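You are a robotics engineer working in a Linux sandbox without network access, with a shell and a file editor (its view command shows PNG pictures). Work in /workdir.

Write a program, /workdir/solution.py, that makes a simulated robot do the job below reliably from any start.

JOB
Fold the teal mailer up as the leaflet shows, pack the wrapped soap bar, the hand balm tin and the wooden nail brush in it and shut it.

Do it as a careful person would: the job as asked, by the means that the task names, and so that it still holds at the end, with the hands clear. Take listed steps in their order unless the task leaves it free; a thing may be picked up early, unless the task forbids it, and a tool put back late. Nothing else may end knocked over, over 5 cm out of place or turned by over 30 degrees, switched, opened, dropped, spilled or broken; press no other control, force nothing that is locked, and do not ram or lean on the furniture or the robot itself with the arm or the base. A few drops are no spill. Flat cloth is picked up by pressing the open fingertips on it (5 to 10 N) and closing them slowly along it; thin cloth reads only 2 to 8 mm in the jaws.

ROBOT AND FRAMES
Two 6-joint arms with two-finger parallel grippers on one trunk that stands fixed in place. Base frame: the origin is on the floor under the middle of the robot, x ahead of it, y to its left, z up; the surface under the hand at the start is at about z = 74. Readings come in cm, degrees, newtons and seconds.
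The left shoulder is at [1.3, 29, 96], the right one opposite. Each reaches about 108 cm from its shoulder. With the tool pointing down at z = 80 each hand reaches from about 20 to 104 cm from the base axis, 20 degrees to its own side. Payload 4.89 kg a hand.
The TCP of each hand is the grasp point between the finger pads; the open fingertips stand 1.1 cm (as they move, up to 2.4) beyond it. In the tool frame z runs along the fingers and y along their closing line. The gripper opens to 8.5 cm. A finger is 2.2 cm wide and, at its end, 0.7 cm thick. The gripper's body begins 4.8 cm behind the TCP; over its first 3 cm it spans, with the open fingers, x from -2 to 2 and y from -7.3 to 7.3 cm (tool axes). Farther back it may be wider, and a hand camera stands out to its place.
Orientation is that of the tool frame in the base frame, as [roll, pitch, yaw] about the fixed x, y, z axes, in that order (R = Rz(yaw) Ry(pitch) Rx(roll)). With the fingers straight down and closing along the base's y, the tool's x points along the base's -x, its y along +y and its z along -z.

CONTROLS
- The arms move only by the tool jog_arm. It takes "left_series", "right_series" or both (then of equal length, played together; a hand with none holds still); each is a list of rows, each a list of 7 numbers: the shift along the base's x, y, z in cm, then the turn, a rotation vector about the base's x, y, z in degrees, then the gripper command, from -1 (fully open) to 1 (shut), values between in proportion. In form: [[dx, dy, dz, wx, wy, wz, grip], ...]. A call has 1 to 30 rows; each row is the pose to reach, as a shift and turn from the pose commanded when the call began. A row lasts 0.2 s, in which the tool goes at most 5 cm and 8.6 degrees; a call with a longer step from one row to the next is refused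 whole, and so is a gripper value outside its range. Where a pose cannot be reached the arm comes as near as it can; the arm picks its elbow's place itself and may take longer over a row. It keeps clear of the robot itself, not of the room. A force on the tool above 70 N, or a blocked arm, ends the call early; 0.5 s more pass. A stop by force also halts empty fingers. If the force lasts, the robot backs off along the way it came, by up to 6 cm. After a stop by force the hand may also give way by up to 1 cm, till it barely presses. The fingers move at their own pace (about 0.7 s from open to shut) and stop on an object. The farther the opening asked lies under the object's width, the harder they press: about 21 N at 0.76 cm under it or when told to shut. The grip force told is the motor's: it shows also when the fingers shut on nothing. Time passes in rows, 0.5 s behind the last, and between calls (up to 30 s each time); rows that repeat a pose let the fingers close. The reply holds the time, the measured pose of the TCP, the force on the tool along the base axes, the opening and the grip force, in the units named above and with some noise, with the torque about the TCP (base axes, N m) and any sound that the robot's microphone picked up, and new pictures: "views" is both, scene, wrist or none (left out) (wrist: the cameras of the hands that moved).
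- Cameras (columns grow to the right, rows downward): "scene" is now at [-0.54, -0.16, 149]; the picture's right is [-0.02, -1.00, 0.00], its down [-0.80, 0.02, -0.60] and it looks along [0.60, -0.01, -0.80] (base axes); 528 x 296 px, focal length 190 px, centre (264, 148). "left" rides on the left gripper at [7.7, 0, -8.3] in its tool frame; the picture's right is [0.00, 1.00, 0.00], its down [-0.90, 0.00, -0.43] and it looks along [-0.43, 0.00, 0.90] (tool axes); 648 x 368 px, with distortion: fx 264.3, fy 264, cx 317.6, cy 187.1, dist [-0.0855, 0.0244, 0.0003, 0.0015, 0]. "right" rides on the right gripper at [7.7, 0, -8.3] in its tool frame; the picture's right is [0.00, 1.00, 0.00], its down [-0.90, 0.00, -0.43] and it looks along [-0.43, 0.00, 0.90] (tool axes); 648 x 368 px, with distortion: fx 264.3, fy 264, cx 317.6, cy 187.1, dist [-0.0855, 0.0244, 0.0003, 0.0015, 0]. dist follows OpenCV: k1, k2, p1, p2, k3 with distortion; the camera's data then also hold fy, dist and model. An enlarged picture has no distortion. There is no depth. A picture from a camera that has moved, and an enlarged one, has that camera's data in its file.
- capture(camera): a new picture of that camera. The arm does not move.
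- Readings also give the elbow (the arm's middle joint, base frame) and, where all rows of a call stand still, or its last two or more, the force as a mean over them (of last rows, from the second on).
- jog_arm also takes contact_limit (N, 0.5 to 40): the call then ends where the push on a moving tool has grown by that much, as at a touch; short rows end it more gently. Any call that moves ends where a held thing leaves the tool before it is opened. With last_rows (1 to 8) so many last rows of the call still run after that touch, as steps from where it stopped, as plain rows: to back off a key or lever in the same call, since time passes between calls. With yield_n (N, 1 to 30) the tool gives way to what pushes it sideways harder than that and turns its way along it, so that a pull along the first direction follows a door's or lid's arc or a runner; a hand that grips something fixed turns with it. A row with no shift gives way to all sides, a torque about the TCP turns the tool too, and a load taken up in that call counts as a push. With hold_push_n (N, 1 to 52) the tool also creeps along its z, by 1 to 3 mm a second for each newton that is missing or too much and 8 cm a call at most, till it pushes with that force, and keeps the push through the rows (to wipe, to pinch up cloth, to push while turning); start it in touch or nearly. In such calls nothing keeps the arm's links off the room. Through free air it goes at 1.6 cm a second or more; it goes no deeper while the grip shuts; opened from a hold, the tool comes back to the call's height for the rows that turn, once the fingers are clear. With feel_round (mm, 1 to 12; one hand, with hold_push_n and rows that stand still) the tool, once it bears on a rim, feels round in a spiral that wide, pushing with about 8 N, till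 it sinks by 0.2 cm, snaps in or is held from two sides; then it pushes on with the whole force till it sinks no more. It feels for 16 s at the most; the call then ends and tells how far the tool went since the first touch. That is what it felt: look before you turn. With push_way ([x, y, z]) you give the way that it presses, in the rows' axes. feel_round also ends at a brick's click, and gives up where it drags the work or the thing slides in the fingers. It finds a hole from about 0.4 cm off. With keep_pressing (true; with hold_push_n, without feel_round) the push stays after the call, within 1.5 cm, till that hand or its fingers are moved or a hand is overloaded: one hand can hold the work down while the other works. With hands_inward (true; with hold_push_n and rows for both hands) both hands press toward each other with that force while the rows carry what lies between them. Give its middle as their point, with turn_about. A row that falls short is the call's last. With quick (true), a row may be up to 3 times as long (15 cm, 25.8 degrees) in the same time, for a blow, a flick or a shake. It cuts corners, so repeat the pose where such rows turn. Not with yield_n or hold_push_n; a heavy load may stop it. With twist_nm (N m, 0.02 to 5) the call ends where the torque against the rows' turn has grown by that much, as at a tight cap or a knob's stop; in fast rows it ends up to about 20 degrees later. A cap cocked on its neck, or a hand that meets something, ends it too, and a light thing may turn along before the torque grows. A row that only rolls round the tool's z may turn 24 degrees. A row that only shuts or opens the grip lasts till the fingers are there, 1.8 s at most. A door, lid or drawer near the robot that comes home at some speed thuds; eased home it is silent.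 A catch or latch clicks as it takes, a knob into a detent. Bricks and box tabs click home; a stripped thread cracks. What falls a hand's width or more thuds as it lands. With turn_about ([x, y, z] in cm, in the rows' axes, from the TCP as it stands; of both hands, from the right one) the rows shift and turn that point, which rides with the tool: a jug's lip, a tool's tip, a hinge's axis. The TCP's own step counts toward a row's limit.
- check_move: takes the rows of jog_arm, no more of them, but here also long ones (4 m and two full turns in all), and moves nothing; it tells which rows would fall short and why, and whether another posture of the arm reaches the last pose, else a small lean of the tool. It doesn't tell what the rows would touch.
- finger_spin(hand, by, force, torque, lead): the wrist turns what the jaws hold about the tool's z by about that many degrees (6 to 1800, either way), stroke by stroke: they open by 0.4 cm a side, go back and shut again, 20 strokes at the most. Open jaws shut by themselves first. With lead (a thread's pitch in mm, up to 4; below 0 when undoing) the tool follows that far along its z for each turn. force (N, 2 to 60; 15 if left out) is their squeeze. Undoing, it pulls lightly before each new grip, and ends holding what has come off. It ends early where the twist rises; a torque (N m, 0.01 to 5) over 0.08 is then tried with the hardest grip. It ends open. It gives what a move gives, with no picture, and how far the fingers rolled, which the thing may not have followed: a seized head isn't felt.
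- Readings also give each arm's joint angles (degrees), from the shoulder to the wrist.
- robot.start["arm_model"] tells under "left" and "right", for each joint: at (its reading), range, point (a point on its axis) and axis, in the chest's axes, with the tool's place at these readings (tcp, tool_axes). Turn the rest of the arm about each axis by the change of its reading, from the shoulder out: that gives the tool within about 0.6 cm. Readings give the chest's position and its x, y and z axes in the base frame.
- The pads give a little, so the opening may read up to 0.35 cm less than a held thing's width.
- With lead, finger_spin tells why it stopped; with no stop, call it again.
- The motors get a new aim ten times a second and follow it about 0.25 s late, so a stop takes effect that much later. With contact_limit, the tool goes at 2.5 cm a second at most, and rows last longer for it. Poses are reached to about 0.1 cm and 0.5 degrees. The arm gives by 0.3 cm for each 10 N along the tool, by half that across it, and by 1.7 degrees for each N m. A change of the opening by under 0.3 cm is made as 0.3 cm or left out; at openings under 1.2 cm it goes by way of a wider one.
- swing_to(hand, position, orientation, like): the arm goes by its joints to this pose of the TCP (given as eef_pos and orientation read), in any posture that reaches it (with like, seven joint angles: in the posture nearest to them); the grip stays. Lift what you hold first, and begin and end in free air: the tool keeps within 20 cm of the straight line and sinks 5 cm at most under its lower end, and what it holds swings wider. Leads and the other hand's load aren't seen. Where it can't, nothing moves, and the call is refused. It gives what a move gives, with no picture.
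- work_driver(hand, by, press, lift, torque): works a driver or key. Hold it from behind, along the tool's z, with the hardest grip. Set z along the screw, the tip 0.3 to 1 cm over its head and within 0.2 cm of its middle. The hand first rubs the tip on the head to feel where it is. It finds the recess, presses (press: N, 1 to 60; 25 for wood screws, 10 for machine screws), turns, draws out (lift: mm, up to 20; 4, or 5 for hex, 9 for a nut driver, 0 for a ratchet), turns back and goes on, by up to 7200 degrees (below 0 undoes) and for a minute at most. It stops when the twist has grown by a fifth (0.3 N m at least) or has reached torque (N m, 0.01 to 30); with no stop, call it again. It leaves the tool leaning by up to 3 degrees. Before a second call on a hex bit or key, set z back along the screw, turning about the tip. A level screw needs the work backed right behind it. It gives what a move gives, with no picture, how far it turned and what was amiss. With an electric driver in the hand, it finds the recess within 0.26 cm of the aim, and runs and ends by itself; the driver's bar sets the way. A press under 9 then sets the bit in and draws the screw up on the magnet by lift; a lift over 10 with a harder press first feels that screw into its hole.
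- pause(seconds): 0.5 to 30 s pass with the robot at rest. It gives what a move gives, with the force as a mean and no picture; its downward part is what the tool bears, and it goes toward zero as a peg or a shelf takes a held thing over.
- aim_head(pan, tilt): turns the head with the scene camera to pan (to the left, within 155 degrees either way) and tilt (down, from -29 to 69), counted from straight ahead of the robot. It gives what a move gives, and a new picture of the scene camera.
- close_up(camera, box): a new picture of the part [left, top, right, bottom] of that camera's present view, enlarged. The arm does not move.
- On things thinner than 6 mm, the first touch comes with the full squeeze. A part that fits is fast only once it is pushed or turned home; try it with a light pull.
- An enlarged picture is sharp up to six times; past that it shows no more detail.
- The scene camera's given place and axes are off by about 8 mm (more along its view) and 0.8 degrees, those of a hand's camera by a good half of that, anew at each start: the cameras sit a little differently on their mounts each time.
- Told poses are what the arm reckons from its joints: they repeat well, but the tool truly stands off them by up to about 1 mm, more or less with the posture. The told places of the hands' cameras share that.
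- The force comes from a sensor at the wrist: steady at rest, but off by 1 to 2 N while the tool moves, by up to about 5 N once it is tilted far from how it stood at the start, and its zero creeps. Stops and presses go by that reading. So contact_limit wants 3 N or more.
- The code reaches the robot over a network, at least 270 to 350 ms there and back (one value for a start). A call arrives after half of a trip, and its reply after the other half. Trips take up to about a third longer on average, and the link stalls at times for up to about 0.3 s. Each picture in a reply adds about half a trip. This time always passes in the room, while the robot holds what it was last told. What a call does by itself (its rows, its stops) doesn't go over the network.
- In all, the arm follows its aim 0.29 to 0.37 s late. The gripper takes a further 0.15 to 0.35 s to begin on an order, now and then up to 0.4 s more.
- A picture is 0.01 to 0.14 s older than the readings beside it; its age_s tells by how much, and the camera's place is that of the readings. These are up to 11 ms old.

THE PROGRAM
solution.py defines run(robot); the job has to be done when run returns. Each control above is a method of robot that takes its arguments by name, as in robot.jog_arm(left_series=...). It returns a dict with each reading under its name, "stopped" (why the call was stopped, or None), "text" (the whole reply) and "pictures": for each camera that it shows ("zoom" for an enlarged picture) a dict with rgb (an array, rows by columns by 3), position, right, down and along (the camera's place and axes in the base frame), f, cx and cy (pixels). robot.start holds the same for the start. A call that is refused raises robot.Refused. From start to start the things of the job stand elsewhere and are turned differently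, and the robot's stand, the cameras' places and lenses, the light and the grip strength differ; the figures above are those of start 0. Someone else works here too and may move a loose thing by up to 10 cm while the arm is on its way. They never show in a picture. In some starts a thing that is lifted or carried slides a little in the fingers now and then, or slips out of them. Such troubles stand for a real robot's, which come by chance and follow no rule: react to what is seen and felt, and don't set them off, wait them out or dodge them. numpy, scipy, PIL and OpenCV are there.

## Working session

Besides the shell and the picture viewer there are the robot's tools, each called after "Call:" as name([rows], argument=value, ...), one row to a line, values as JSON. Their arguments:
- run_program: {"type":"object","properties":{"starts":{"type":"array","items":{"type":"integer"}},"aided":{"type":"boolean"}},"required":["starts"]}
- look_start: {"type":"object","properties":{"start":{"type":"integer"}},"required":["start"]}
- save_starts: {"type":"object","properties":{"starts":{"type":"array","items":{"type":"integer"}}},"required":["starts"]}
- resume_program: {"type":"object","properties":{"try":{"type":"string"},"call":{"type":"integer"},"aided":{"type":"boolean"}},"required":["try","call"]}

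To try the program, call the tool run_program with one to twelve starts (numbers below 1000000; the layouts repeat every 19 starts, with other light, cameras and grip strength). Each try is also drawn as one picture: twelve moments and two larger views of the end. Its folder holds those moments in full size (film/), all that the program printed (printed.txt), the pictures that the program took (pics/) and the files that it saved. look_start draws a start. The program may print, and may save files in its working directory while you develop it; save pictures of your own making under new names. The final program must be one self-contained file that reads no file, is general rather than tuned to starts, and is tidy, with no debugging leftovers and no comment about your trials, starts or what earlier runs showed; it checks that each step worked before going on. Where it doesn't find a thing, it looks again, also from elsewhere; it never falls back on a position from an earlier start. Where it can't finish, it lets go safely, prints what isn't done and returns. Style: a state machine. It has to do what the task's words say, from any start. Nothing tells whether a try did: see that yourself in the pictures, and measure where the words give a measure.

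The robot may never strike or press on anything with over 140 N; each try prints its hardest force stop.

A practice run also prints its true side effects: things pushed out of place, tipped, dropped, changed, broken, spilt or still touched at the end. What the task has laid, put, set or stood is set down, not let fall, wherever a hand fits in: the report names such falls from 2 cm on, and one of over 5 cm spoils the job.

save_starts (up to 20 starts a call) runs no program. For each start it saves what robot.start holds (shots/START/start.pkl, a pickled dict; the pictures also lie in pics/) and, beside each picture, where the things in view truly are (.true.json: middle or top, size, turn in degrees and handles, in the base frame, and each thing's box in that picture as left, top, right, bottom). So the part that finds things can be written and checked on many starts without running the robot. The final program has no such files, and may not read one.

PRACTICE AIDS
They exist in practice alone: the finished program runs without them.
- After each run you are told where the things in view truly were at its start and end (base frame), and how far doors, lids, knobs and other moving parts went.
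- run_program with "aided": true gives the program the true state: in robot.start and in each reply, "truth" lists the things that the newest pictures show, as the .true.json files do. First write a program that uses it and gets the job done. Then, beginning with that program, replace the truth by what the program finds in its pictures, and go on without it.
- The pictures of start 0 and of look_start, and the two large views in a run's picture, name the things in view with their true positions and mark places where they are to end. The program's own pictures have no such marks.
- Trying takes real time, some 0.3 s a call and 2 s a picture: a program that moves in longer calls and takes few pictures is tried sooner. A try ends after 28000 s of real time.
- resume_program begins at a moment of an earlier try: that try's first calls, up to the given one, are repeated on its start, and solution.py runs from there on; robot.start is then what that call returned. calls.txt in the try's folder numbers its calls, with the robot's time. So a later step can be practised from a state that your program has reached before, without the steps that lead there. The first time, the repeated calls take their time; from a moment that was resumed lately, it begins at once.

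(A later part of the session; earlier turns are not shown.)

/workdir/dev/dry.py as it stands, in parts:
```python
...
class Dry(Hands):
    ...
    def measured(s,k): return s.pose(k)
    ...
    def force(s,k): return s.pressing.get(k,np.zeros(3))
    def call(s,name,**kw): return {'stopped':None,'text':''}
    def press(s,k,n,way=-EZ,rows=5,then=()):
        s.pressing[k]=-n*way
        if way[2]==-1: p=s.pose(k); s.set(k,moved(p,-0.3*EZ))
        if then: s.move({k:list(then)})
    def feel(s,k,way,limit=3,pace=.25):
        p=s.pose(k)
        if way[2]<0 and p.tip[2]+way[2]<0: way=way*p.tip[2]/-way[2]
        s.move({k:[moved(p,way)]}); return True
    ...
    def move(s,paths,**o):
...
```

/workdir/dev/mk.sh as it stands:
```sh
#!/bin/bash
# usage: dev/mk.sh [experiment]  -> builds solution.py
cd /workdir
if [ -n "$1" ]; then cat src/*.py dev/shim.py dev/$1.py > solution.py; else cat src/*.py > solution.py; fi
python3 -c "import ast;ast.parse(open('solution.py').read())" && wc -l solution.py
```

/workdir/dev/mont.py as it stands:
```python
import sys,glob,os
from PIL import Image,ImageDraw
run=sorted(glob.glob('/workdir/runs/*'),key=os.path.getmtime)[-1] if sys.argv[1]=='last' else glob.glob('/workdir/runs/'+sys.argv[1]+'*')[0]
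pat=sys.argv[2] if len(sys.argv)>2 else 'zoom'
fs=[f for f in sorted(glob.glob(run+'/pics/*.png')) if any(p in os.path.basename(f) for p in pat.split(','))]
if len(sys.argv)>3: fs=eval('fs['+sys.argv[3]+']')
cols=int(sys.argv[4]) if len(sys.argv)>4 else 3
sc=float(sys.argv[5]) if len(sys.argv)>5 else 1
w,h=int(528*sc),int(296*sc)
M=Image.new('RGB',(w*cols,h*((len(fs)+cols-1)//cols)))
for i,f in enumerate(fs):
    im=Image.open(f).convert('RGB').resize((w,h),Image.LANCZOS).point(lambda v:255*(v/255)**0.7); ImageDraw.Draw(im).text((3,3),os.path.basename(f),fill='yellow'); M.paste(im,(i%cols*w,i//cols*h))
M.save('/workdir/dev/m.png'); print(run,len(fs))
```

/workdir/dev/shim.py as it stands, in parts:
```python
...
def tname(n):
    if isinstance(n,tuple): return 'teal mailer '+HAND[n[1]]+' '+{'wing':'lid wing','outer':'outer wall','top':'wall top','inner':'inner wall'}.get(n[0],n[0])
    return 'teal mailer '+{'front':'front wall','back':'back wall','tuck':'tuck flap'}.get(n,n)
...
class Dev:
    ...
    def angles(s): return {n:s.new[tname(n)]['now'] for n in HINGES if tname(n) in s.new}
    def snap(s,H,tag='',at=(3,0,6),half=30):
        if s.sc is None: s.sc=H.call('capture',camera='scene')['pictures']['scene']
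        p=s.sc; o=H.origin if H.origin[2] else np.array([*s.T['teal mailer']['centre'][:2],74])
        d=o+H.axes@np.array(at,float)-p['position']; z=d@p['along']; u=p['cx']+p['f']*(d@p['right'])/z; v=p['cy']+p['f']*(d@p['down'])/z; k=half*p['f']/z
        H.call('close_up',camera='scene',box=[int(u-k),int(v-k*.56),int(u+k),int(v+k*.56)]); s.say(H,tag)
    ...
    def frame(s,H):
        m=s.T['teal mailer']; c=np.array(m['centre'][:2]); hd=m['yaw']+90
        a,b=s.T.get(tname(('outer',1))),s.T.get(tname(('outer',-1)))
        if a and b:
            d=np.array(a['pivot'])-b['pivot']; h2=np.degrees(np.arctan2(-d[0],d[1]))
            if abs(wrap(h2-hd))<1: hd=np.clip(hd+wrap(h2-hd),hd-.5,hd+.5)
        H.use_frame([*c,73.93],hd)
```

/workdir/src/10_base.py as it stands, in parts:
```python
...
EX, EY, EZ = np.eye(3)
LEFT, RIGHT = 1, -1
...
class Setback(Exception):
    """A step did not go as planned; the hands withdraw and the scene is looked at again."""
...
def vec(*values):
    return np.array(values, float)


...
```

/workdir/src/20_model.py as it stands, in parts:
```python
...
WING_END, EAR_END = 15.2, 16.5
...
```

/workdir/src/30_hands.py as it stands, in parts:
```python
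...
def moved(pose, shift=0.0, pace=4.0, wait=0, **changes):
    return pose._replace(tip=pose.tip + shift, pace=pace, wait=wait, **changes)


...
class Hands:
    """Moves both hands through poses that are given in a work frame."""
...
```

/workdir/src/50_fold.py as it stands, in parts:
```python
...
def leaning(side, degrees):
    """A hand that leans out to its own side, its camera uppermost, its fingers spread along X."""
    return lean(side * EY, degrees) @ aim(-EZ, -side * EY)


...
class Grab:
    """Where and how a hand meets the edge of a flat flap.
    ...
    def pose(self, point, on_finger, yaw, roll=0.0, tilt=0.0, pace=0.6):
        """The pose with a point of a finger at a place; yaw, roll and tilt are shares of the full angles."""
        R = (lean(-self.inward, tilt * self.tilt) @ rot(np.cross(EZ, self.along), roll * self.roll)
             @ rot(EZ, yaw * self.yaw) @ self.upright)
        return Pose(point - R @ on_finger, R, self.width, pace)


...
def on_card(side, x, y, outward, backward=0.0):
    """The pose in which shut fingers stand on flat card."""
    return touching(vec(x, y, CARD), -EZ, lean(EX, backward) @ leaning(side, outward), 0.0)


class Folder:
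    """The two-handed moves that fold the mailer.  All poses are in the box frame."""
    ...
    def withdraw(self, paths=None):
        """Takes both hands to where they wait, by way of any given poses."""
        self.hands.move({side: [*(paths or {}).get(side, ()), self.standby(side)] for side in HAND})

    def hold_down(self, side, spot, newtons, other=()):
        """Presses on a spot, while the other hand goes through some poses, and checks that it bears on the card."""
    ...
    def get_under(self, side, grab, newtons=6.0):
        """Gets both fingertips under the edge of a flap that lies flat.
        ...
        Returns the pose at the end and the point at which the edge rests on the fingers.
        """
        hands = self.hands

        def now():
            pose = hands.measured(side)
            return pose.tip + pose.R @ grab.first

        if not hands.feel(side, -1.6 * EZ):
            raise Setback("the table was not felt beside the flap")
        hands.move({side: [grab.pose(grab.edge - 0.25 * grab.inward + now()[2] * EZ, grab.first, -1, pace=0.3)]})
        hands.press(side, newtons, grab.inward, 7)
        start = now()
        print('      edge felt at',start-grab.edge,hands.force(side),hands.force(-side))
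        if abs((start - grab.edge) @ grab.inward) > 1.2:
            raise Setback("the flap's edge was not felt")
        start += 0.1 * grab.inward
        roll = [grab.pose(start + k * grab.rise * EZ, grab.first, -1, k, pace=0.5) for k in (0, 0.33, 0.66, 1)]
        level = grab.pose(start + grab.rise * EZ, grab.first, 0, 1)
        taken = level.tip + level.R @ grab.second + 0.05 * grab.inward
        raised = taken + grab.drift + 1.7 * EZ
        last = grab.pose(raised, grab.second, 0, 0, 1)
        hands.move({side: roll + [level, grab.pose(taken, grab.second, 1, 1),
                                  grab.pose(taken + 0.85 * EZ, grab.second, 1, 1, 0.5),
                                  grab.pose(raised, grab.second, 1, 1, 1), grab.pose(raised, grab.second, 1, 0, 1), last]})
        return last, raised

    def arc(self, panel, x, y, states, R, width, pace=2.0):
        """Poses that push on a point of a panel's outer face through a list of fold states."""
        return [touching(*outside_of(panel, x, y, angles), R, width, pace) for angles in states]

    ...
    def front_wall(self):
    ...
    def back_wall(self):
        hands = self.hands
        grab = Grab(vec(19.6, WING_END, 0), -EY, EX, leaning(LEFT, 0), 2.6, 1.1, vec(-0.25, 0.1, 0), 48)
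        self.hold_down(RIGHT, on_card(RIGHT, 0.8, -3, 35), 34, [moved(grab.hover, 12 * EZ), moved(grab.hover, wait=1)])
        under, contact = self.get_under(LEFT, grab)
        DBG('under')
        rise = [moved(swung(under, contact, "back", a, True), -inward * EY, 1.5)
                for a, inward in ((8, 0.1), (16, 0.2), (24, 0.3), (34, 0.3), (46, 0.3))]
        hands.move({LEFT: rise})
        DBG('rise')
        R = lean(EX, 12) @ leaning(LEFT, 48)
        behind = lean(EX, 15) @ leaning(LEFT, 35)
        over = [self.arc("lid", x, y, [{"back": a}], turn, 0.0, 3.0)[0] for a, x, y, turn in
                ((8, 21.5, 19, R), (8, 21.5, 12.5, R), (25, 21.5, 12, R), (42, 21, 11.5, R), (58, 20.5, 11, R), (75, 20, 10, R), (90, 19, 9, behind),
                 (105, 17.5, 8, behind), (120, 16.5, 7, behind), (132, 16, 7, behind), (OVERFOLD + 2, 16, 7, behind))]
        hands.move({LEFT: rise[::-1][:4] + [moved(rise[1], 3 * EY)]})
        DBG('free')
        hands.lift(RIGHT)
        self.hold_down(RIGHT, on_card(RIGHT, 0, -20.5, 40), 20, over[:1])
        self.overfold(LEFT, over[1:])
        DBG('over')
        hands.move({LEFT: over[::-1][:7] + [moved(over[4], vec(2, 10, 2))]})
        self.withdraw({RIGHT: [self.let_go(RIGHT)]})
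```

View /workdir/dev/m.png

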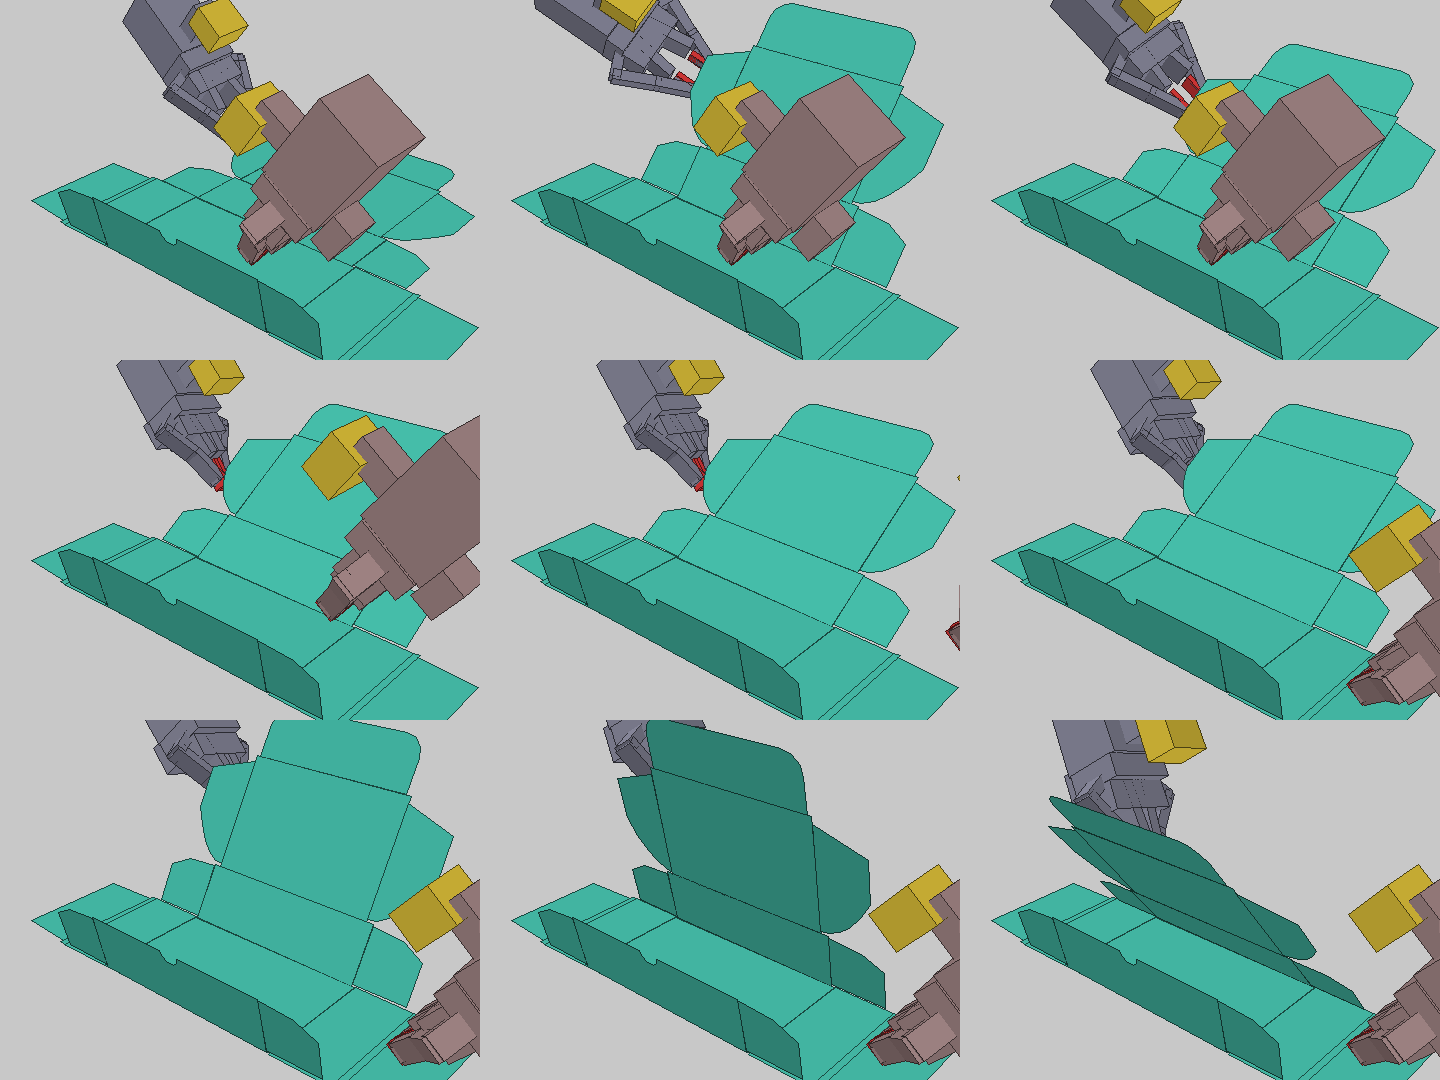

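```bash
cd /workdir; cat > dev/x1.py <<'EOF'
def run(robot):
    global DBG
    D=Dev(robot); H=Hands(D); D.snap(H); D.frame(H); F=Folder(H)
    DBG=lambda tag='',**k: D.snap(H,tag,**k)
    F.withdraw()
    F.front_wall(); DBG('front done'); D.frame(H)
    F.back_wall(); DBG('back done')
EOF
dev/mk.sh x1
```

```text
480 solution.py
```

Call:
run_program(starts=[12], aided=true)

```text
start 12: the program ran to its end; ended at 94 s after 37 calls; force stops 0; side effects: none; picture: runs/029_start12/film.png
truly, at the start (base frame, cm): teal mailer middle [53.2, 3.0, 74.1], turned -87.0 degrees; wrapped soap bar middle [43.5, 34.6, 75.0], turned -22.0 degrees; teal mailer inside top [53.6, 3.0, 74.3], turned -87.0 degrees; hand balm tin middle [64.5, -27.9, 74.9], turned 95.0 degrees; wooden nail brush middle [45.6, -28.2, 75.0], turned -145.0 degrees; teal mailer left inner wall middle [52.1, 24.2, 74.1], turned to 0.0 degrees (shut 90.0, open 0.0); teal mailer left wall top middle [52.2, 20.7, 74.1], turned to 0.0 degrees (shut 90.0, open 0.0); teal mailer left back ear middle [62.2, 17.0, 74.1], turned to 0.0 degrees (shut 90.0, open 0.0); teal mailer left outer wall middle [52.4, 17.1, 74.1], turned to 0.0 degrees (shut 90.0, open 0.0); teal mailer left lid wing middle [72.3, 16.2, 74.1], turned to 0.0 degrees (shut 90.0, open 0.0); teal mailer left front ear middle [42.7, 16.0, 74.1], turned to -0.0 degrees (shut 90.0, open 0.0); teal mailer right inner wall middle [54.3, -18.2, 74.1], turned to 0.0 degrees (shut 90.0, open 0.0); leaflet middle [87.0, -32.5, 87.3], turned -94.0 degrees; teal mailer right wall top middle [54.1, -14.7, 74.1], turned to 0.0 degrees (shut 90.0, open 0.0); teal mailer back wall middle [63.1, 3.5, 74.1], turned to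 -0.0 degrees (shut 90.0, open 0.0); teal mailer right outer wall middle [53.9, -11.1, 74.1], turned to 0.0 degrees (shut 90.0, open 0.0)
truly, at the end (base frame, cm): teal mailer middle [53.6, 2.9, 74.1], turned -89.0 degrees; wrapped soap bar middle [43.5, 34.6, 75.0], turned -22.0 degrees; teal mailer inside top [54.0, 2.9, 74.3], turned -89.0 degrees; hand balm tin middle [64.5, -27.9, 74.9], turned 95.0 degrees; wooden nail brush middle [45.6, -28.2, 75.0], turned -145.0 degrees; teal mailer left front ear middle [45.9, 16.2, 77.2], turned to -0.9 degrees (shut 90.0, open 0.0); teal mailer right front ear middle [46.6, -10.8, 77.2], turned to -0.9 degrees (shut 90.0, open 0.0); teal mailer right inner wall middle [54.1, -18.3, 74.2], turned to 0.2 degrees (shut 90.0, open 0.0); teal mailer left inner wall middle [53.0, 24.1, 74.2], turned to -0.0 degrees (shut 90.0, open 0.0); teal mailer right wall top middle [54.0, -14.8, 74.2], turned to -0.2 degrees (shut 90.0, open 0.0); teal mailer left wall top middle [53.1, 20.6, 74.2], turned to -0.0 degrees (shut 90.0, open 0.0); teal mailer right outer wall middle [53.9, -11.2, 74.2], turned to 0.0 degrees (shut 90.0, open 0.0); teal mailer left outer wall middle [53.2, 17.0, 74.2], turned to 0.0 degrees (shut 90.0, open 0.0); teal mailer right back ear middle [63.7, -10.3, 74.2], turned to 0.0 degrees (shut 90.0, open 0.0); teal mailer left back ear middle [63.0, 16.7, 74.2], turned to 0.0 degrees (shut 90.0, open 0.0); teal mailer front wall middle [46.3, 2.7, 77.3], turned to 78.6 degrees (shut 90.0, open 0.0)
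truly, parts that move: teal mailer left inner wall turns from 90 (shut) to 0 (open) degrees: 0 at the start, 0 to 0 on the way, -0 at the end; teal mailer left wall top turns from 90 (shut) to 0 (open) degrees: 0 at the start, 0 to 0 on the way, -0 at the end; teal mailer left back ear turns from 90 (shut) to 0 (open) degrees: 0 at the start, 0 to 0 on the way, 0 at the end; teal mailer left outer wall turns from 90 (shut) to 0 (open) degrees: 0 at the start, 0 to 0.1 on the way, 0 at the end; teal mailer left lid wing turns from 90 (shut) to 0 (open) degrees: 0 at the start, 0 to 0 on the way, 0 at the end; teal mailer left front ear turns from 90 (shut) to 0 (open) degrees: -0 at the start, -6.1 to -0 on the way, -0.9 at the end; teal mailer right inner wall turns from 90 (shut) to 0 (open) degrees: 0 at the start, 0 to 0.2 on the way, 0.2 at the end; teal mailer right wall top turns from 90 (shut) to 0 (open) degrees: 0 at the start, -0.2 to 0 on the way, -0.2 at the end
[1 t=0]  L [59.2 27.8 98.8] F[0. 0. 0.] w8.5 R [ 59.4 -35.3 101.1] F[0. 0. 0.] w8.5
        [53.2, 3.0, 74.1] -87.0 0
      hold -0.1840505819173588 [-7.84 -6.06 25.93]
      edge felt at [ 0.16 -0.06  0.09] [-7.47  0.73  1.29] [-6.29 -6.36 34.73]
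[9 t=21] under L [-12.5   0.1   1.3] F[-8.  2.  2.] w6.6 R [2.6 0.  0.6] F[-2. -5. 34.] w0.0
       front=24 [53.5, 3.0, 74.1] -87.0 0
[12 t=28] over L [-3.6 -0.   2.9] F[-5. -2.  8.] w6.7 R [2.6 0.  0.6] F[-2. -5. 34.] w0.0
       front=138 fearL=-6 fearR=-6 [53.5, 3.0, 74.1] -87.0 0
[16 t=38] front done L [-5.8 27.  19.7] F[ 0. -0.  0.] w0.0 R [ -5.9 -27.   20. ] F[0. 0. 0.] w0.0
       front=79 fearL=-1 fearR=-1 [53.4, 3.0, 74.2] -87.0 0
      hold -0.05292115082792859 [-5.93 -2.4  25.45]
      edge felt at [0.04 0.12 0.02] [0.17 4.53 3.27] [-7.49 -2.54 34.19]
[23 t=57] under L [21.1 15.   1.2] F[-0.  0. -1.] w2.6 R [ 1.  -2.2  0.9] F[-4. -7. 34.] w0.0
       front=79 fearR=-1 [53.6, 2.9, 74.1] -88.0 0
[25 t=61] rise L [15.8 14.7 11.3] F[-1. -1.  2.] w2.6 R [ 1.  -2.2  0.9] F[-4. -7. 35.] w0.0
       front=79 fearR=-1 [53.6, 2.9, 74.1] -88.0 0
[27 t=64] free L [20.2 17.9  5.1] F[ 0. -1.  0.] w2.6 R [ 1.  -2.2  0.9] F[-4. -7. 34.] w0.0
       front=79 fearL=-1 fearR=-1 [53.6, 2.9, 74.1] -88.0 0
      hold -0.044378936768161514 [-3.57 -0.72 17.51]
[33 t=83] over L [0.1 5.9 6.7] F[ 1. -0. -1.] w0.0 R [ -0.  -19.7   1. ] F[-4. -1. 21.] w0.0
       front=79 fearL=-1 fearR=-1 [53.6, 2.9, 74.2] -89.0 0
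[37 t=94] back done L [-6.1 26.8 20. ] F[-0.  0.  0.] w0.0 R [ -6.  -26.9  20. ] F[ 0. -0. -0.] w0.0
       front=79 fearL=-1 fearR=-1 [53.6, 2.9, 74.1] -89.0 0
```

```bash
cd /workdir; python3 dev/mont.py last zoom 1:7 3 1.2; cat runs/029_start12/calls.txt | cut -c1-150 | sed -n 15,26p; cat dev/x2.py
```

```text
/workdir/runs/029_start12 6
15 38.3 s jog_arm
16 38.7 s close_up
17 43.3 s jog_arm
18 45.9 s jog_arm
19 47.7 s jog_arm
20 50.2 s jog_arm
21 52.9 s jog_arm
22 57.2 s jog_arm
23 57.6 s close_up
24 61.1 s jog_arm
25 61.4 s close_up
26 64.5 s jog_arm
def attempt(D,H,side,edge,inward,along,upright,width,h,push=6.0,dz=0.0,gap=0.4,tilt=45,pace=0.5,extra=0.1,watch=('back','lid',('wing',1))):
    d=width+0.6; face=np.sign(upright[:,0]@inward); sy=np.sign(upright[:,1]@along)
    A=vec(face*PAD_X,-sy*d/2,0); B=vec(face*PAD_X,sy*d/2,0)
    hand_of=np.sign(np.cross(EZ,along)@inward); Y=np.degrees(gap/d); dip=np.degrees(np.arcsin((h-0.1)/d))
    def pose(point,pivot,yaw,dip=0.0,tip=0.0,pace=4.0,wait=0):
        R=lean(-inward,tip)@rot(np.cross(EZ,along),dip)@rot(EZ,hand_of*yaw)@upright
        return Pose(point-R@pivot,R,width,pace,wait)
    def now(p): m=H.measured(side); return m.tip+m.R@p
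    H.move({side:[pose(edge-1.5*inward+2*EZ,A,-Y),pose(edge-0.8*inward+0.5*EZ,A,-Y,wait=1)]})
    H.feel(side,-1.6*EZ); z=now(A)[2]
    H.move({side:[pose(edge-0.25*inward+(z+dz)*EZ,A,-Y,pace=0.3)]})
    H.press(side,push,inward,7); start=now(A); f0=H.force(side)
    top=start+extra*inward+h*EZ
    level=pose(top,A,0,dip,pace=pace)
    grip=B-(h-0.1)/np.cos(np.radians(dip))*EZ
    at=level.tip+level.R@grip
    path=[pose(start+extra*inward,A,-Y)]+[pose(start+extra*inward+h*k*EZ,A,-Y,dip*k,pace=pace) for k in (0.33,0.66,1)]+[level,pose(at+0.05*inward,grip,Y,dip,pace=pace),
          pose(at+0.2*inward+0.8*EZ,grip,Y,dip,tilt/2,pace=0.6),pose(at+0.4*inward+1.8*EZ,grip,Y,dip,tilt,pace=0.6),pose(at+1.6*inward+2.0*EZ,grip,0,0,tilt,pace=0.6)]
    H.move({side:path},views='wrist'); a=D.angles()
    print(f'edge {edge[:2]} along {along[:2]} w {width} h {h} push {push} dz {dz} dip {dip:.0f}: z {z:.2f} in {(start-edge)@inward:.2f} F {f0@inward:.1f} ->',[a.get(k) for k in watch])
    p=H.pose(side); H.move({side:[moved(p,-1.5*inward-0.6*EZ,1.0),moved(p,-4*inward-0.6*EZ,1.0)]}); 
def run(robot):
    D=Dev(robot); H=Hands(D); D.snap(H); D.frame(H); U=leaning(LEFT,0)
    attempt(D,H,LEFT,vec(22.6,15.2,0),-EY,-EX,U,2.6,1.2)
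    attempt(D,H,LEFT,vec(19.5,15.2,0),-EY,EX,U,2.6,1.0)
    attempt(D,H,LEFT,vec(19.5,15.2,0),-EY,EX,U,2.6,0.8,dz=0.08)
    attempt(D,H,LEFT,vec(19.5,15.2,0),-EY,EX,U,2.6,1.0,push=4.5)
    attempt(D,H,LEFT,vec(0-3.6,24.4,0),-EY,EX,U,6.6,1.3,watch=(('outer',1),('top',1),('inner',1)))
    attempt(D,H,LEFT,vec(0-3.6,24.4,0),-EY,EX,U,6.6,1.3,dz=0.08,push=4.5,watch=(('outer',1),('top',1),('inner',1)))
```

View /workdir/dev/m.png

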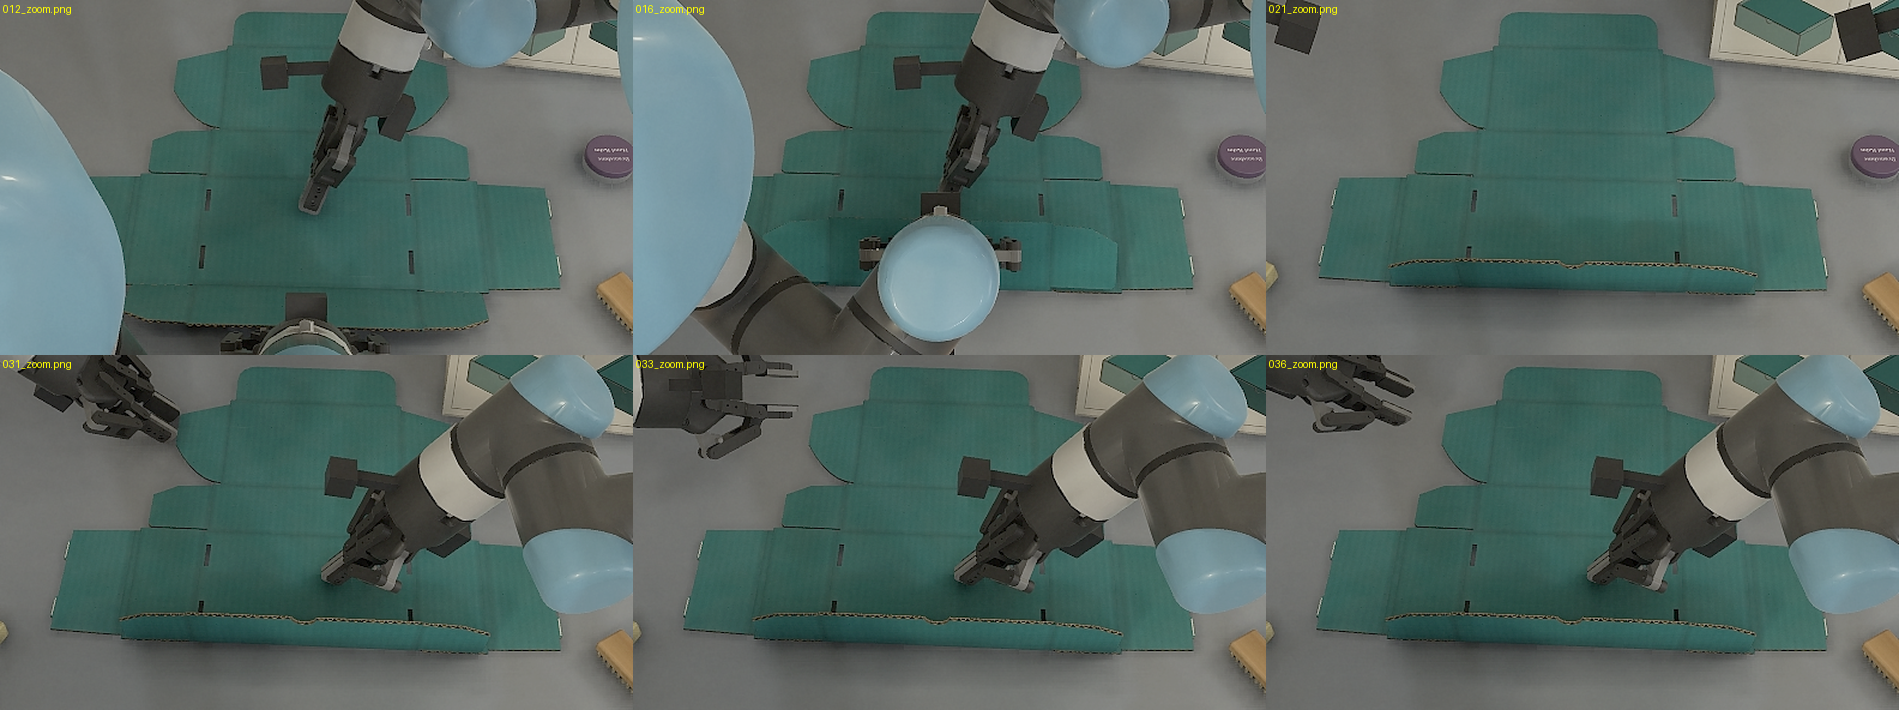

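```bash
cd /workdir; python3 - <<'EOF'
s=open('src/50_fold.py').read()
i=s.index("        if not hands.feel(side, -1.6 * EZ):"); j=s.index("    def arc(self")
s=s[:i]+'''        if not hands.feel(side, -1.6 * EZ):
            raise Setback("the table was not felt beside the flap")
        hands.move({side: [grab.pose(grab.edge - 0.25 * grab.inward + now()[2] * EZ, grab.first, -1, pace=0.3)]})
        hands.press(side, newtons, grab.inward, 6)
        start = now()
        print('      edge felt at',start-grab.edge,hands.force(side),hands.force(-side))
        if abs((start - grab.edge) @ grab.inward) > 1.2:
            raise Setback("the flap's edge was not felt")
        roll = [grab.pose(start + k * grab.rise * EZ, grab.first, -1, k, pace=0.5) for k in (0.33, 0.66, 1)]
        level = grab.pose(start + grab.rise * EZ, grab.first, 0, 1)
        handed = grab.pose(level.tip + level.R @ grab.second, grab.second, 1, 1)
        hands.press(side, newtons, grab.inward, 0, roll + [level, moved(handed, wait=1)])
        taken = hands.measured(side).tip + handed.R @ grab.second
        print('      followed',taken-handed.tip - handed.R @ grab.second,hands.force(side))
        raised = taken + grab.drift + 1.7 * EZ
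        last = grab.pose(raised, grab.second, 0, 0, 1)
        hands.move({side: [grab.pose((taken + raised) / 2, grab.second, 1, 1, 0.5),
                           grab.pose(raised, grab.second, 1, 1, 1), grab.pose(raised, grab.second, 1, 0, 1), last]})
        return last, raised

'''+s[j:]
s=s.replace("2.6, 1.1, vec(-0.25, 0.1, 0), 48)","2.6, 1.1, vec(-0.25, -0.2, 0), 48)").replace("on_card(RIGHT, 0.8, -3, 35), 34,","on_card(RIGHT, 0.8, -3, 35), 46,").replace("under, contact = self.get_under(LEFT, grab)","under, contact = self.get_under(LEFT, grab, 5.0)")
open('src/50_fold.py','w').write(s)
EOF
cat > dev/x1.py <<'EOF'
def run(robot):
    global DBG
    D=Dev(robot); H=Hands(D); D.snap(H); D.frame(H); F=Folder(H)
    DBG=lambda tag='',**k: D.snap(H,tag,**k)
    F.back_wall(); DBG('back done')
EOF
dev/mk.sh x1
```

```text
479 solution.py
```

Call:
resume_program(try="029_start12", call=15, aided=true)

```text
start 12: the program ran to its end; ended at 96 s after 24 calls; force stops 0; side effects: none; picture: runs/030_start12/film.png
truly, at the start (base frame, cm): teal mailer middle [53.2, 3.0, 74.1], turned -87.0 degrees; wrapped soap bar middle [43.5, 34.6, 75.0], turned -22.0 degrees; teal mailer inside top [53.6, 3.0, 74.3], turned -87.0 degrees; hand balm tin middle [64.5, -27.9, 74.9], turned 95.0 degrees; wooden nail brush middle [45.6, -28.2, 75.0], turned -145.0 degrees; teal mailer left inner wall middle [52.1, 24.2, 74.1], turned to 0.0 degrees (shut 90.0, open 0.0); teal mailer left wall top middle [52.2, 20.7, 74.1], turned to 0.0 degrees (shut 90.0, open 0.0); teal mailer left back ear middle [62.2, 17.0, 74.1], turned to 0.0 degrees (shut 90.0, open 0.0); teal mailer left outer wall middle [52.4, 17.1, 74.1], turned to 0.0 degrees (shut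 90.0, open 0.0); teal mailer left lid wing middle [72.3, 16.2, 74.1], turned to 0.0 degrees (shut 90.0, open 0.0); teal mailer left front ear middle [42.7, 16.0, 74.1], turned to -0.0 degrees (shut 90.0, open 0.0); teal mailer right inner wall middle [54.3, -18.2, 74.1], turned to 0.0 degrees (shut 90.0, open 0.0); leaflet middle [87.0, -32.5, 87.3], turned -94.0 degrees; teal mailer right wall top middle [54.1, -14.7, 74.1], turned to 0.0 degrees (shut 90.0, open 0.0); teal mailer back wall middle [63.1, 3.5, 74.1], turned to -0.0 degrees (shut 90.0, open 0.0); teal mailer right outer wall middle [53.9, -11.1, 74.1], turned to 0.0 degrees (shut 90.0, open 0.0)
truly, at the end (base frame, cm): teal mailer middle [53.6, 2.9, 74.2], turned -89.0 degrees; wrapped soap bar middle [43.5, 34.6, 75.0], turned -22.0 degrees; teal mailer inside top [54.0, 2.9, 74.3], turned -89.0 degrees; hand balm tin middle [64.5, -27.9, 74.9], turned 95.0 degrees; wooden nail brush middle [45.6, -28.2, 75.0], turned -145.0 degrees; teal mailer left front ear middle [46.0, 16.2, 77.2], turned to -0.9 degrees (shut 90.0, open 0.0); teal mailer right front ear middle [46.7, -10.8, 77.2], turned to -0.9 degrees (shut 90.0, open 0.0); teal mailer right inner wall middle [54.2, -18.3, 74.2], turned to 0.2 degrees (shut 90.0, open 0.0); teal mailer left inner wall middle [53.1, 24.1, 74.2], turned to -0.0 degrees (shut 90.0, open 0.0); teal mailer right wall top middle [54.1, -14.8, 74.2], turned to -0.2 degrees (shut 90.0, open 0.0); teal mailer left wall top middle [53.2, 20.6, 74.2], turned to -0.0 degrees (shut 90.0, open 0.0); teal mailer right outer wall middle [54.0, -11.2, 74.2], turned to 0.0 degrees (shut 90.0, open 0.0); teal mailer left outer wall middle [53.3, 17.0, 74.2], turned to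 0.0 degrees (shut 90.0, open 0.0); teal mailer right back ear middle [63.8, -10.4, 74.2], turned to 0.0 degrees (shut 90.0, open 0.0); teal mailer left back ear middle [63.1, 16.6, 74.2], turned to 0.0 degrees (shut 90.0, open 0.0); teal mailer front wall middle [46.4, 2.7, 77.3], turned to 78.6 degrees (shut 90.0, open 0.0)
truly, parts that move: teal mailer left inner wall turns from 90 (shut) to 0 (open) degrees: 0 at the start, 0 to 0 on the way, -0 at the end; teal mailer left wall top turns from 90 (shut) to 0 (open) degrees: 0 at the start, 0 to 0 on the way, -0 at the end; teal mailer left back ear turns from 90 (shut) to 0 (open) degrees: 0 at the start, 0 to 0 on the way, 0 at the end; teal mailer left outer wall turns from 90 (shut) to 0 (open) degrees: 0 at the start, 0 to 0 on the way, 0 at the end; teal mailer left lid wing turns from 90 (shut) to 0 (open) degrees: 0 at the start, 0 to 1.7 on the way, 1.5 at the end; teal mailer left front ear turns from 90 (shut) to 0 (open) degrees: -0 at the start, -6.1 to -0 on the way, -0.9 at the end; teal mailer right inner wall turns from 90 (shut) to 0 (open) degrees: 0 at the start, 0 to 0.2 on the way, 0.2 at the end; teal mailer right wall top turns from 90 (shut) to 0 (open) degrees: 0 at the start, -0.2 to 0 on the way, -0.2 at the end
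[2 t=38]  L [46.  29.6 93.7] F[ 0. -0.  0.] w0.0 R [ 48.8 -24.3  93.9] F[0. 0. 0.] w0.0
       front=79 fearL=-1 fearR=-1 [53.4, 3.0, 74.2] -87.0 0
      hold -0.06298390657663444 [-7.17 -2.57 33.35]
      edge felt at [0.03 0.13 0.04] [-0.24  3.7   2.71] [-9.46 -2.54 45.57]
      followed [ 0.01 -0.04 -0.  ] [-0.32  6.02  0.  ]
[10 t=59] under L [21.1 14.9  1.2] F[ 0. -0. -1.] w2.6 R [ 0.9 -2.3  0.9] F[-7. -8. 44.] w0.0
       front=79 wingL=2 fearR=-1 [53.6, 2.9, 74.1] -88.0 0
[12 t=63] rise L [15.7 14.6 11.2] F[-0. -1.  2.] w2.6 R [ 0.9 -2.3  0.9] F[-7. -8. 45.] w0.0
       front=79 wingL=2 fearR=-1 [53.6, 2.9, 74.1] -88.0 0
[14 t=67] free L [20.2 17.7  5.1] F[-0. -0.  0.] w2.6 R [ 0.9 -2.3  0.9] F[-7. -7. 44.] w0.0
       front=79 fearL=-1 wingL=2 fearR=-1 [53.6, 2.9, 74.1] -88.0 0
      hold -0.048857026722337826 [-3.31 -0.84 17.56]
[20 t=85] over L [0.  5.9 6.7] F[ 1.  0. -1.] w0.0 R [  0.  -19.7   1. ] F[-4. -3. 21.] w0.0
       front=79 fearL=-1 fearR=-1 [53.6, 2.9, 74.2] -89.0 0
[24 t=96] back done L [-6.  26.8 19.8] F[0. 0. 0.] w0.0 R [ -6. -27.  20.] F[-0.  0. -0.] w0.0
       front=79 fearL=-1 fearR=-1 [53.6, 2.9, 74.2] -89.0 0
```

```bash
cd /workdir; cat > dev/x1.py <<'EOF'
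def trial(D,H,grab,newtons,stepwise,slow=8.0):
    side=LEFT; hands=H
    def now():
        pose = hands.measured(side); return pose.tip + pose.R @ grab.first
    H.move({side:[moved(grab.hover,2*EZ),moved(grab.hover,wait=1)]}); H.feel(side,-1.6*EZ)
    hands.move({side: [grab.pose(grab.edge - 0.25 * grab.inward + now()[2] * EZ, grab.first, -1, pace=0.3)]})
    hands.press(side, newtons, grab.inward, 6); start=now()
    roll = [grab.pose(start + k * grab.rise * EZ, grab.first, -1, k, pace=0.5) for k in (0.33, 0.66, 1)]
    level = grab.pose(start + grab.rise * EZ, grab.first, 0, 1)
    handed = grab.pose(level.tip + level.R @ grab.second, grab.second, 1, 1)
    hands.press(side, newtons, grab.inward, 0, roll + [level, moved(handed, wait=1)])
    taken = hands.measured(side).tip + handed.R @ grab.second
    def tell(tag):
        H.call('capture',camera='left'); a=D.angles(); m=H.measured(side)
        print(tag,'B',m.tip+m.R@grab.second,H.force(side),[a.get(k) for k in('back','lid',('wing',1))],D.T[tname(('wing',1))]['handles'])
    tell('handed')
    P=[grab.pose(taken+k*(grab.drift+1.7*EZ),grab.second,1,1,k) for k in (.25,.5,.75,1)]
    raised=taken+grab.drift+1.7*EZ
    P+=[grab.pose(raised, grab.second, 1, 0, 1),grab.pose(raised, grab.second, 0, 0, 1)]
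    for i,p in enumerate([[q] for q in P] if stepwise else [P]): H.move({side:p}); tell(i)
    p=H.pose(side); H.move({side:[moved(p,-1.5*grab.inward-0.6*EZ,1.0),moved(p,-4*grab.inward-0.6*EZ,1.0)]})
def run(robot):
    D=Dev(robot); H=Hands(D); D.snap(H); D.frame(H); F=Folder(H)
    grab = Grab(vec(19.6, WING_END, 0), -EY, EX, leaning(LEFT, 0), 2.6, 1.1, vec(-0.25, -0.2, 0), 48)
    F.hold_down(RIGHT, on_card(RIGHT, 0.8, -3, 35), 46, [moved(grab.hover, 12 * EZ), moved(grab.hover, wait=1)])
    trial(D,H,grab,5,True)
    trial(D,H,grab,5,False)
EOF
dev/mk.sh x1
```

```text
501 solution.py
```

Call:
resume_program(try="029_start12", call=15, aided=true)

```text
start 12: the program ran to its end; ended at 91 s after 32 calls; force stops 0; side effects: gift box is still touched; picture: runs/031_start12/film.png
truly, at the start (base frame, cm): teal mailer middle [53.2, 3.0, 74.1], turned -87.0 degrees; wrapped soap bar middle [43.5, 34.6, 75.0], turned -22.0 degrees; teal mailer inside top [53.6, 3.0, 74.3], turned -87.0 degrees; hand balm tin middle [64.5, -27.9, 74.9], turned 95.0 degrees; wooden nail brush middle [45.6, -28.2, 75.0], turned -145.0 degrees; teal mailer left inner wall middle [52.1, 24.2, 74.1], turned to 0.0 degrees (shut 90.0, open 0.0); teal mailer left wall top middle [52.2, 20.7, 74.1], turned to 0.0 degrees (shut 90.0, open 0.0); teal mailer left back ear middle [62.2, 17.0, 74.1], turned to 0.0 degrees (shut 90.0, open 0.0); teal mailer left outer wall middle [52.4, 17.1, 74.1], turned to 0.0 degrees (shut 90.0, open 0.0); teal mailer left lid wing middle [72.3, 16.2, 74.1], turned to 0.0 degrees (shut 90.0, open 0.0); teal mailer left front ear middle [42.7, 16.0, 74.1], turned to -0.0 degrees (shut 90.0, open 0.0); teal mailer right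 inner wall middle [54.3, -18.2, 74.1], turned to 0.0 degrees (shut 90.0, open 0.0); leaflet middle [87.0, -32.5, 87.3], turned -94.0 degrees; teal mailer right wall top middle [54.1, -14.7, 74.1], turned to 0.0 degrees (shut 90.0, open 0.0); teal mailer back wall middle [63.1, 3.5, 74.1], turned to -0.0 degrees (shut 90.0, open 0.0); teal mailer right outer wall middle [53.9, -11.1, 74.1], turned to 0.0 degrees (shut 90.0, open 0.0)
truly, at the end (base frame, cm): teal mailer middle [53.6, 2.9, 74.1], turned -88.0 degrees; wrapped soap bar middle [43.5, 34.6, 75.0], turned -22.0 degrees; teal mailer inside top [54.0, 2.9, 74.3], turned -88.0 degrees; hand balm tin middle [64.5, -27.9, 74.9], turned 95.0 degrees; wooden nail brush middle [45.6, -28.2, 75.0], turned -145.0 degrees; teal mailer left lid wing middle [73.0, 15.6, 74.5], turned to 8.0 degrees (shut 90.0, open 0.0); teal mailer front wall middle [46.3, 2.7, 77.3], turned to 78.6 degrees (shut 90.0, open 0.0); teal mailer back wall middle [63.5, 3.2, 74.1], turned to -0.0 degrees (shut 90.0, open 0.0); teal mailer right outer wall middle [54.0, -11.2, 74.2], turned to 0.1 degrees (shut 90.0, open 0.0); teal mailer right front ear middle [46.7, -10.8, 77.2], turned to -0.9 degrees (shut 90.0, open 0.0); teal mailer left back ear middle [63.0, 16.7, 74.2], turned to 0.0 degrees (shut 90.0, open 0.0); teal mailer right back ear middle [63.8, -10.3, 74.2], turned to 0.0 degrees (shut 90.0, open 0.0); teal mailer right wall top middle [54.1, -14.8, 74.2], turned to 0.0 degrees (shut 90.0, open 0.0); teal mailer left outer wall middle [53.2, 17.0, 74.2], turned to 0.0 degrees (shut 90.0, open 0.0); teal mailer right inner wall middle [54.2, -18.3, 74.2], turned to -0.0 degrees (shut 90.0, open 0.0); teal mailer left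 front ear middle [45.9, 16.2, 77.2], turned to -0.9 degrees (shut 90.0, open 0.0)
truly, parts that move: teal mailer left inner wall turns from 90 (shut) to 0 (open) degrees: 0 at the start, 0 to 0 on the way, -0 at the end; teal mailer left wall top turns from 90 (shut) to 0 (open) degrees: 0 at the start, 0 to 0 on the way, -0 at the end; teal mailer left back ear turns from 90 (shut) to 0 (open) degrees: 0 at the start, 0 to 0 on the way, 0 at the end; teal mailer left outer wall turns from 90 (shut) to 0 (open) degrees: 0 at the start, 0 to 0.1 on the way, 0 at the end; teal mailer left lid wing turns from 90 (shut) to 0 (open) degrees: 0 at the start, 0 to 21.4 on the way, 8 at the end; teal mailer left front ear turns from 90 (shut) to 0 (open) degrees: -0 at the start, -0.9 to -0 on the way, -0.9 at the end; teal mailer right inner wall turns from 90 (shut) to 0 (open) degrees: 0 at the start, 0 to 0 on the way, -0 at the end; teal mailer right wall top turns from 90 (shut) to 0 (open) degrees: 0 at the start, 0 to 0 on the way, 0 at the end
[2 t=38]  L [46.  29.6 93.7] F[ 0. -0.  0.] w0.0 R [ 48.8 -24.3  93.9] F[0. 0. 0.] w0.0
       front=79 fearL=-1 fearR=-1 [53.4, 3.0, 74.2] -87.0 0
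      hold -0.06298390657663444 [-7.17 -2.57 33.35]
handed B [22.96 15.25  1.13] [ 0.08  6.   -1.8 ] [0.0, 0.0, 0.5] [[74.0, 18.4, 74.2]]
0 B [23.   15.22  1.61] [ 4.71  6.49 -2.4 ] [0.1, 0.3, 4.5] [[74.1, 18.3, 74.6]]
1 B [22.99 15.31  2.04] [ 3.2   8.66 -2.1 ] [0.2, 0.3, 9.1] [[74.2, 18.2, 75.0]]
2 B [23.   15.26  2.55] [ 5.11  8.77 -1.8 ] [-0.0, 0.5, 15.7] [[74.2, 18.0, 75.5]]
3 B [22.97 15.23  2.88] [ 4.72  6.79 -1.5 ] [-0.0, 0.0, 21.4] [[74.2, 17.8, 75.9]]
4 B [22.8  15.19  2.93] [1.9  8.52 1.2 ] [0.0, -0.0, 21.0] [[74.2, 17.8, 75.9]]
5 B [22.63 14.87  2.76] [ 0.32  0.39 -0.9 ] [0.0, -0.0, 6.4] [[74.3, 18.0, 74.7]]
handed B [22.97 14.73  1.11] [-0.09  4.51 -1.5 ] [0.0, -0.0, 12.0] [[74.4, 17.9, 75.2]]
0 B [22.71 14.36  2.79] [-0.24  1.21 -1.7 ] [4.0, 2.2, 19.1] [[74.2, 17.7, 77.0]]
```

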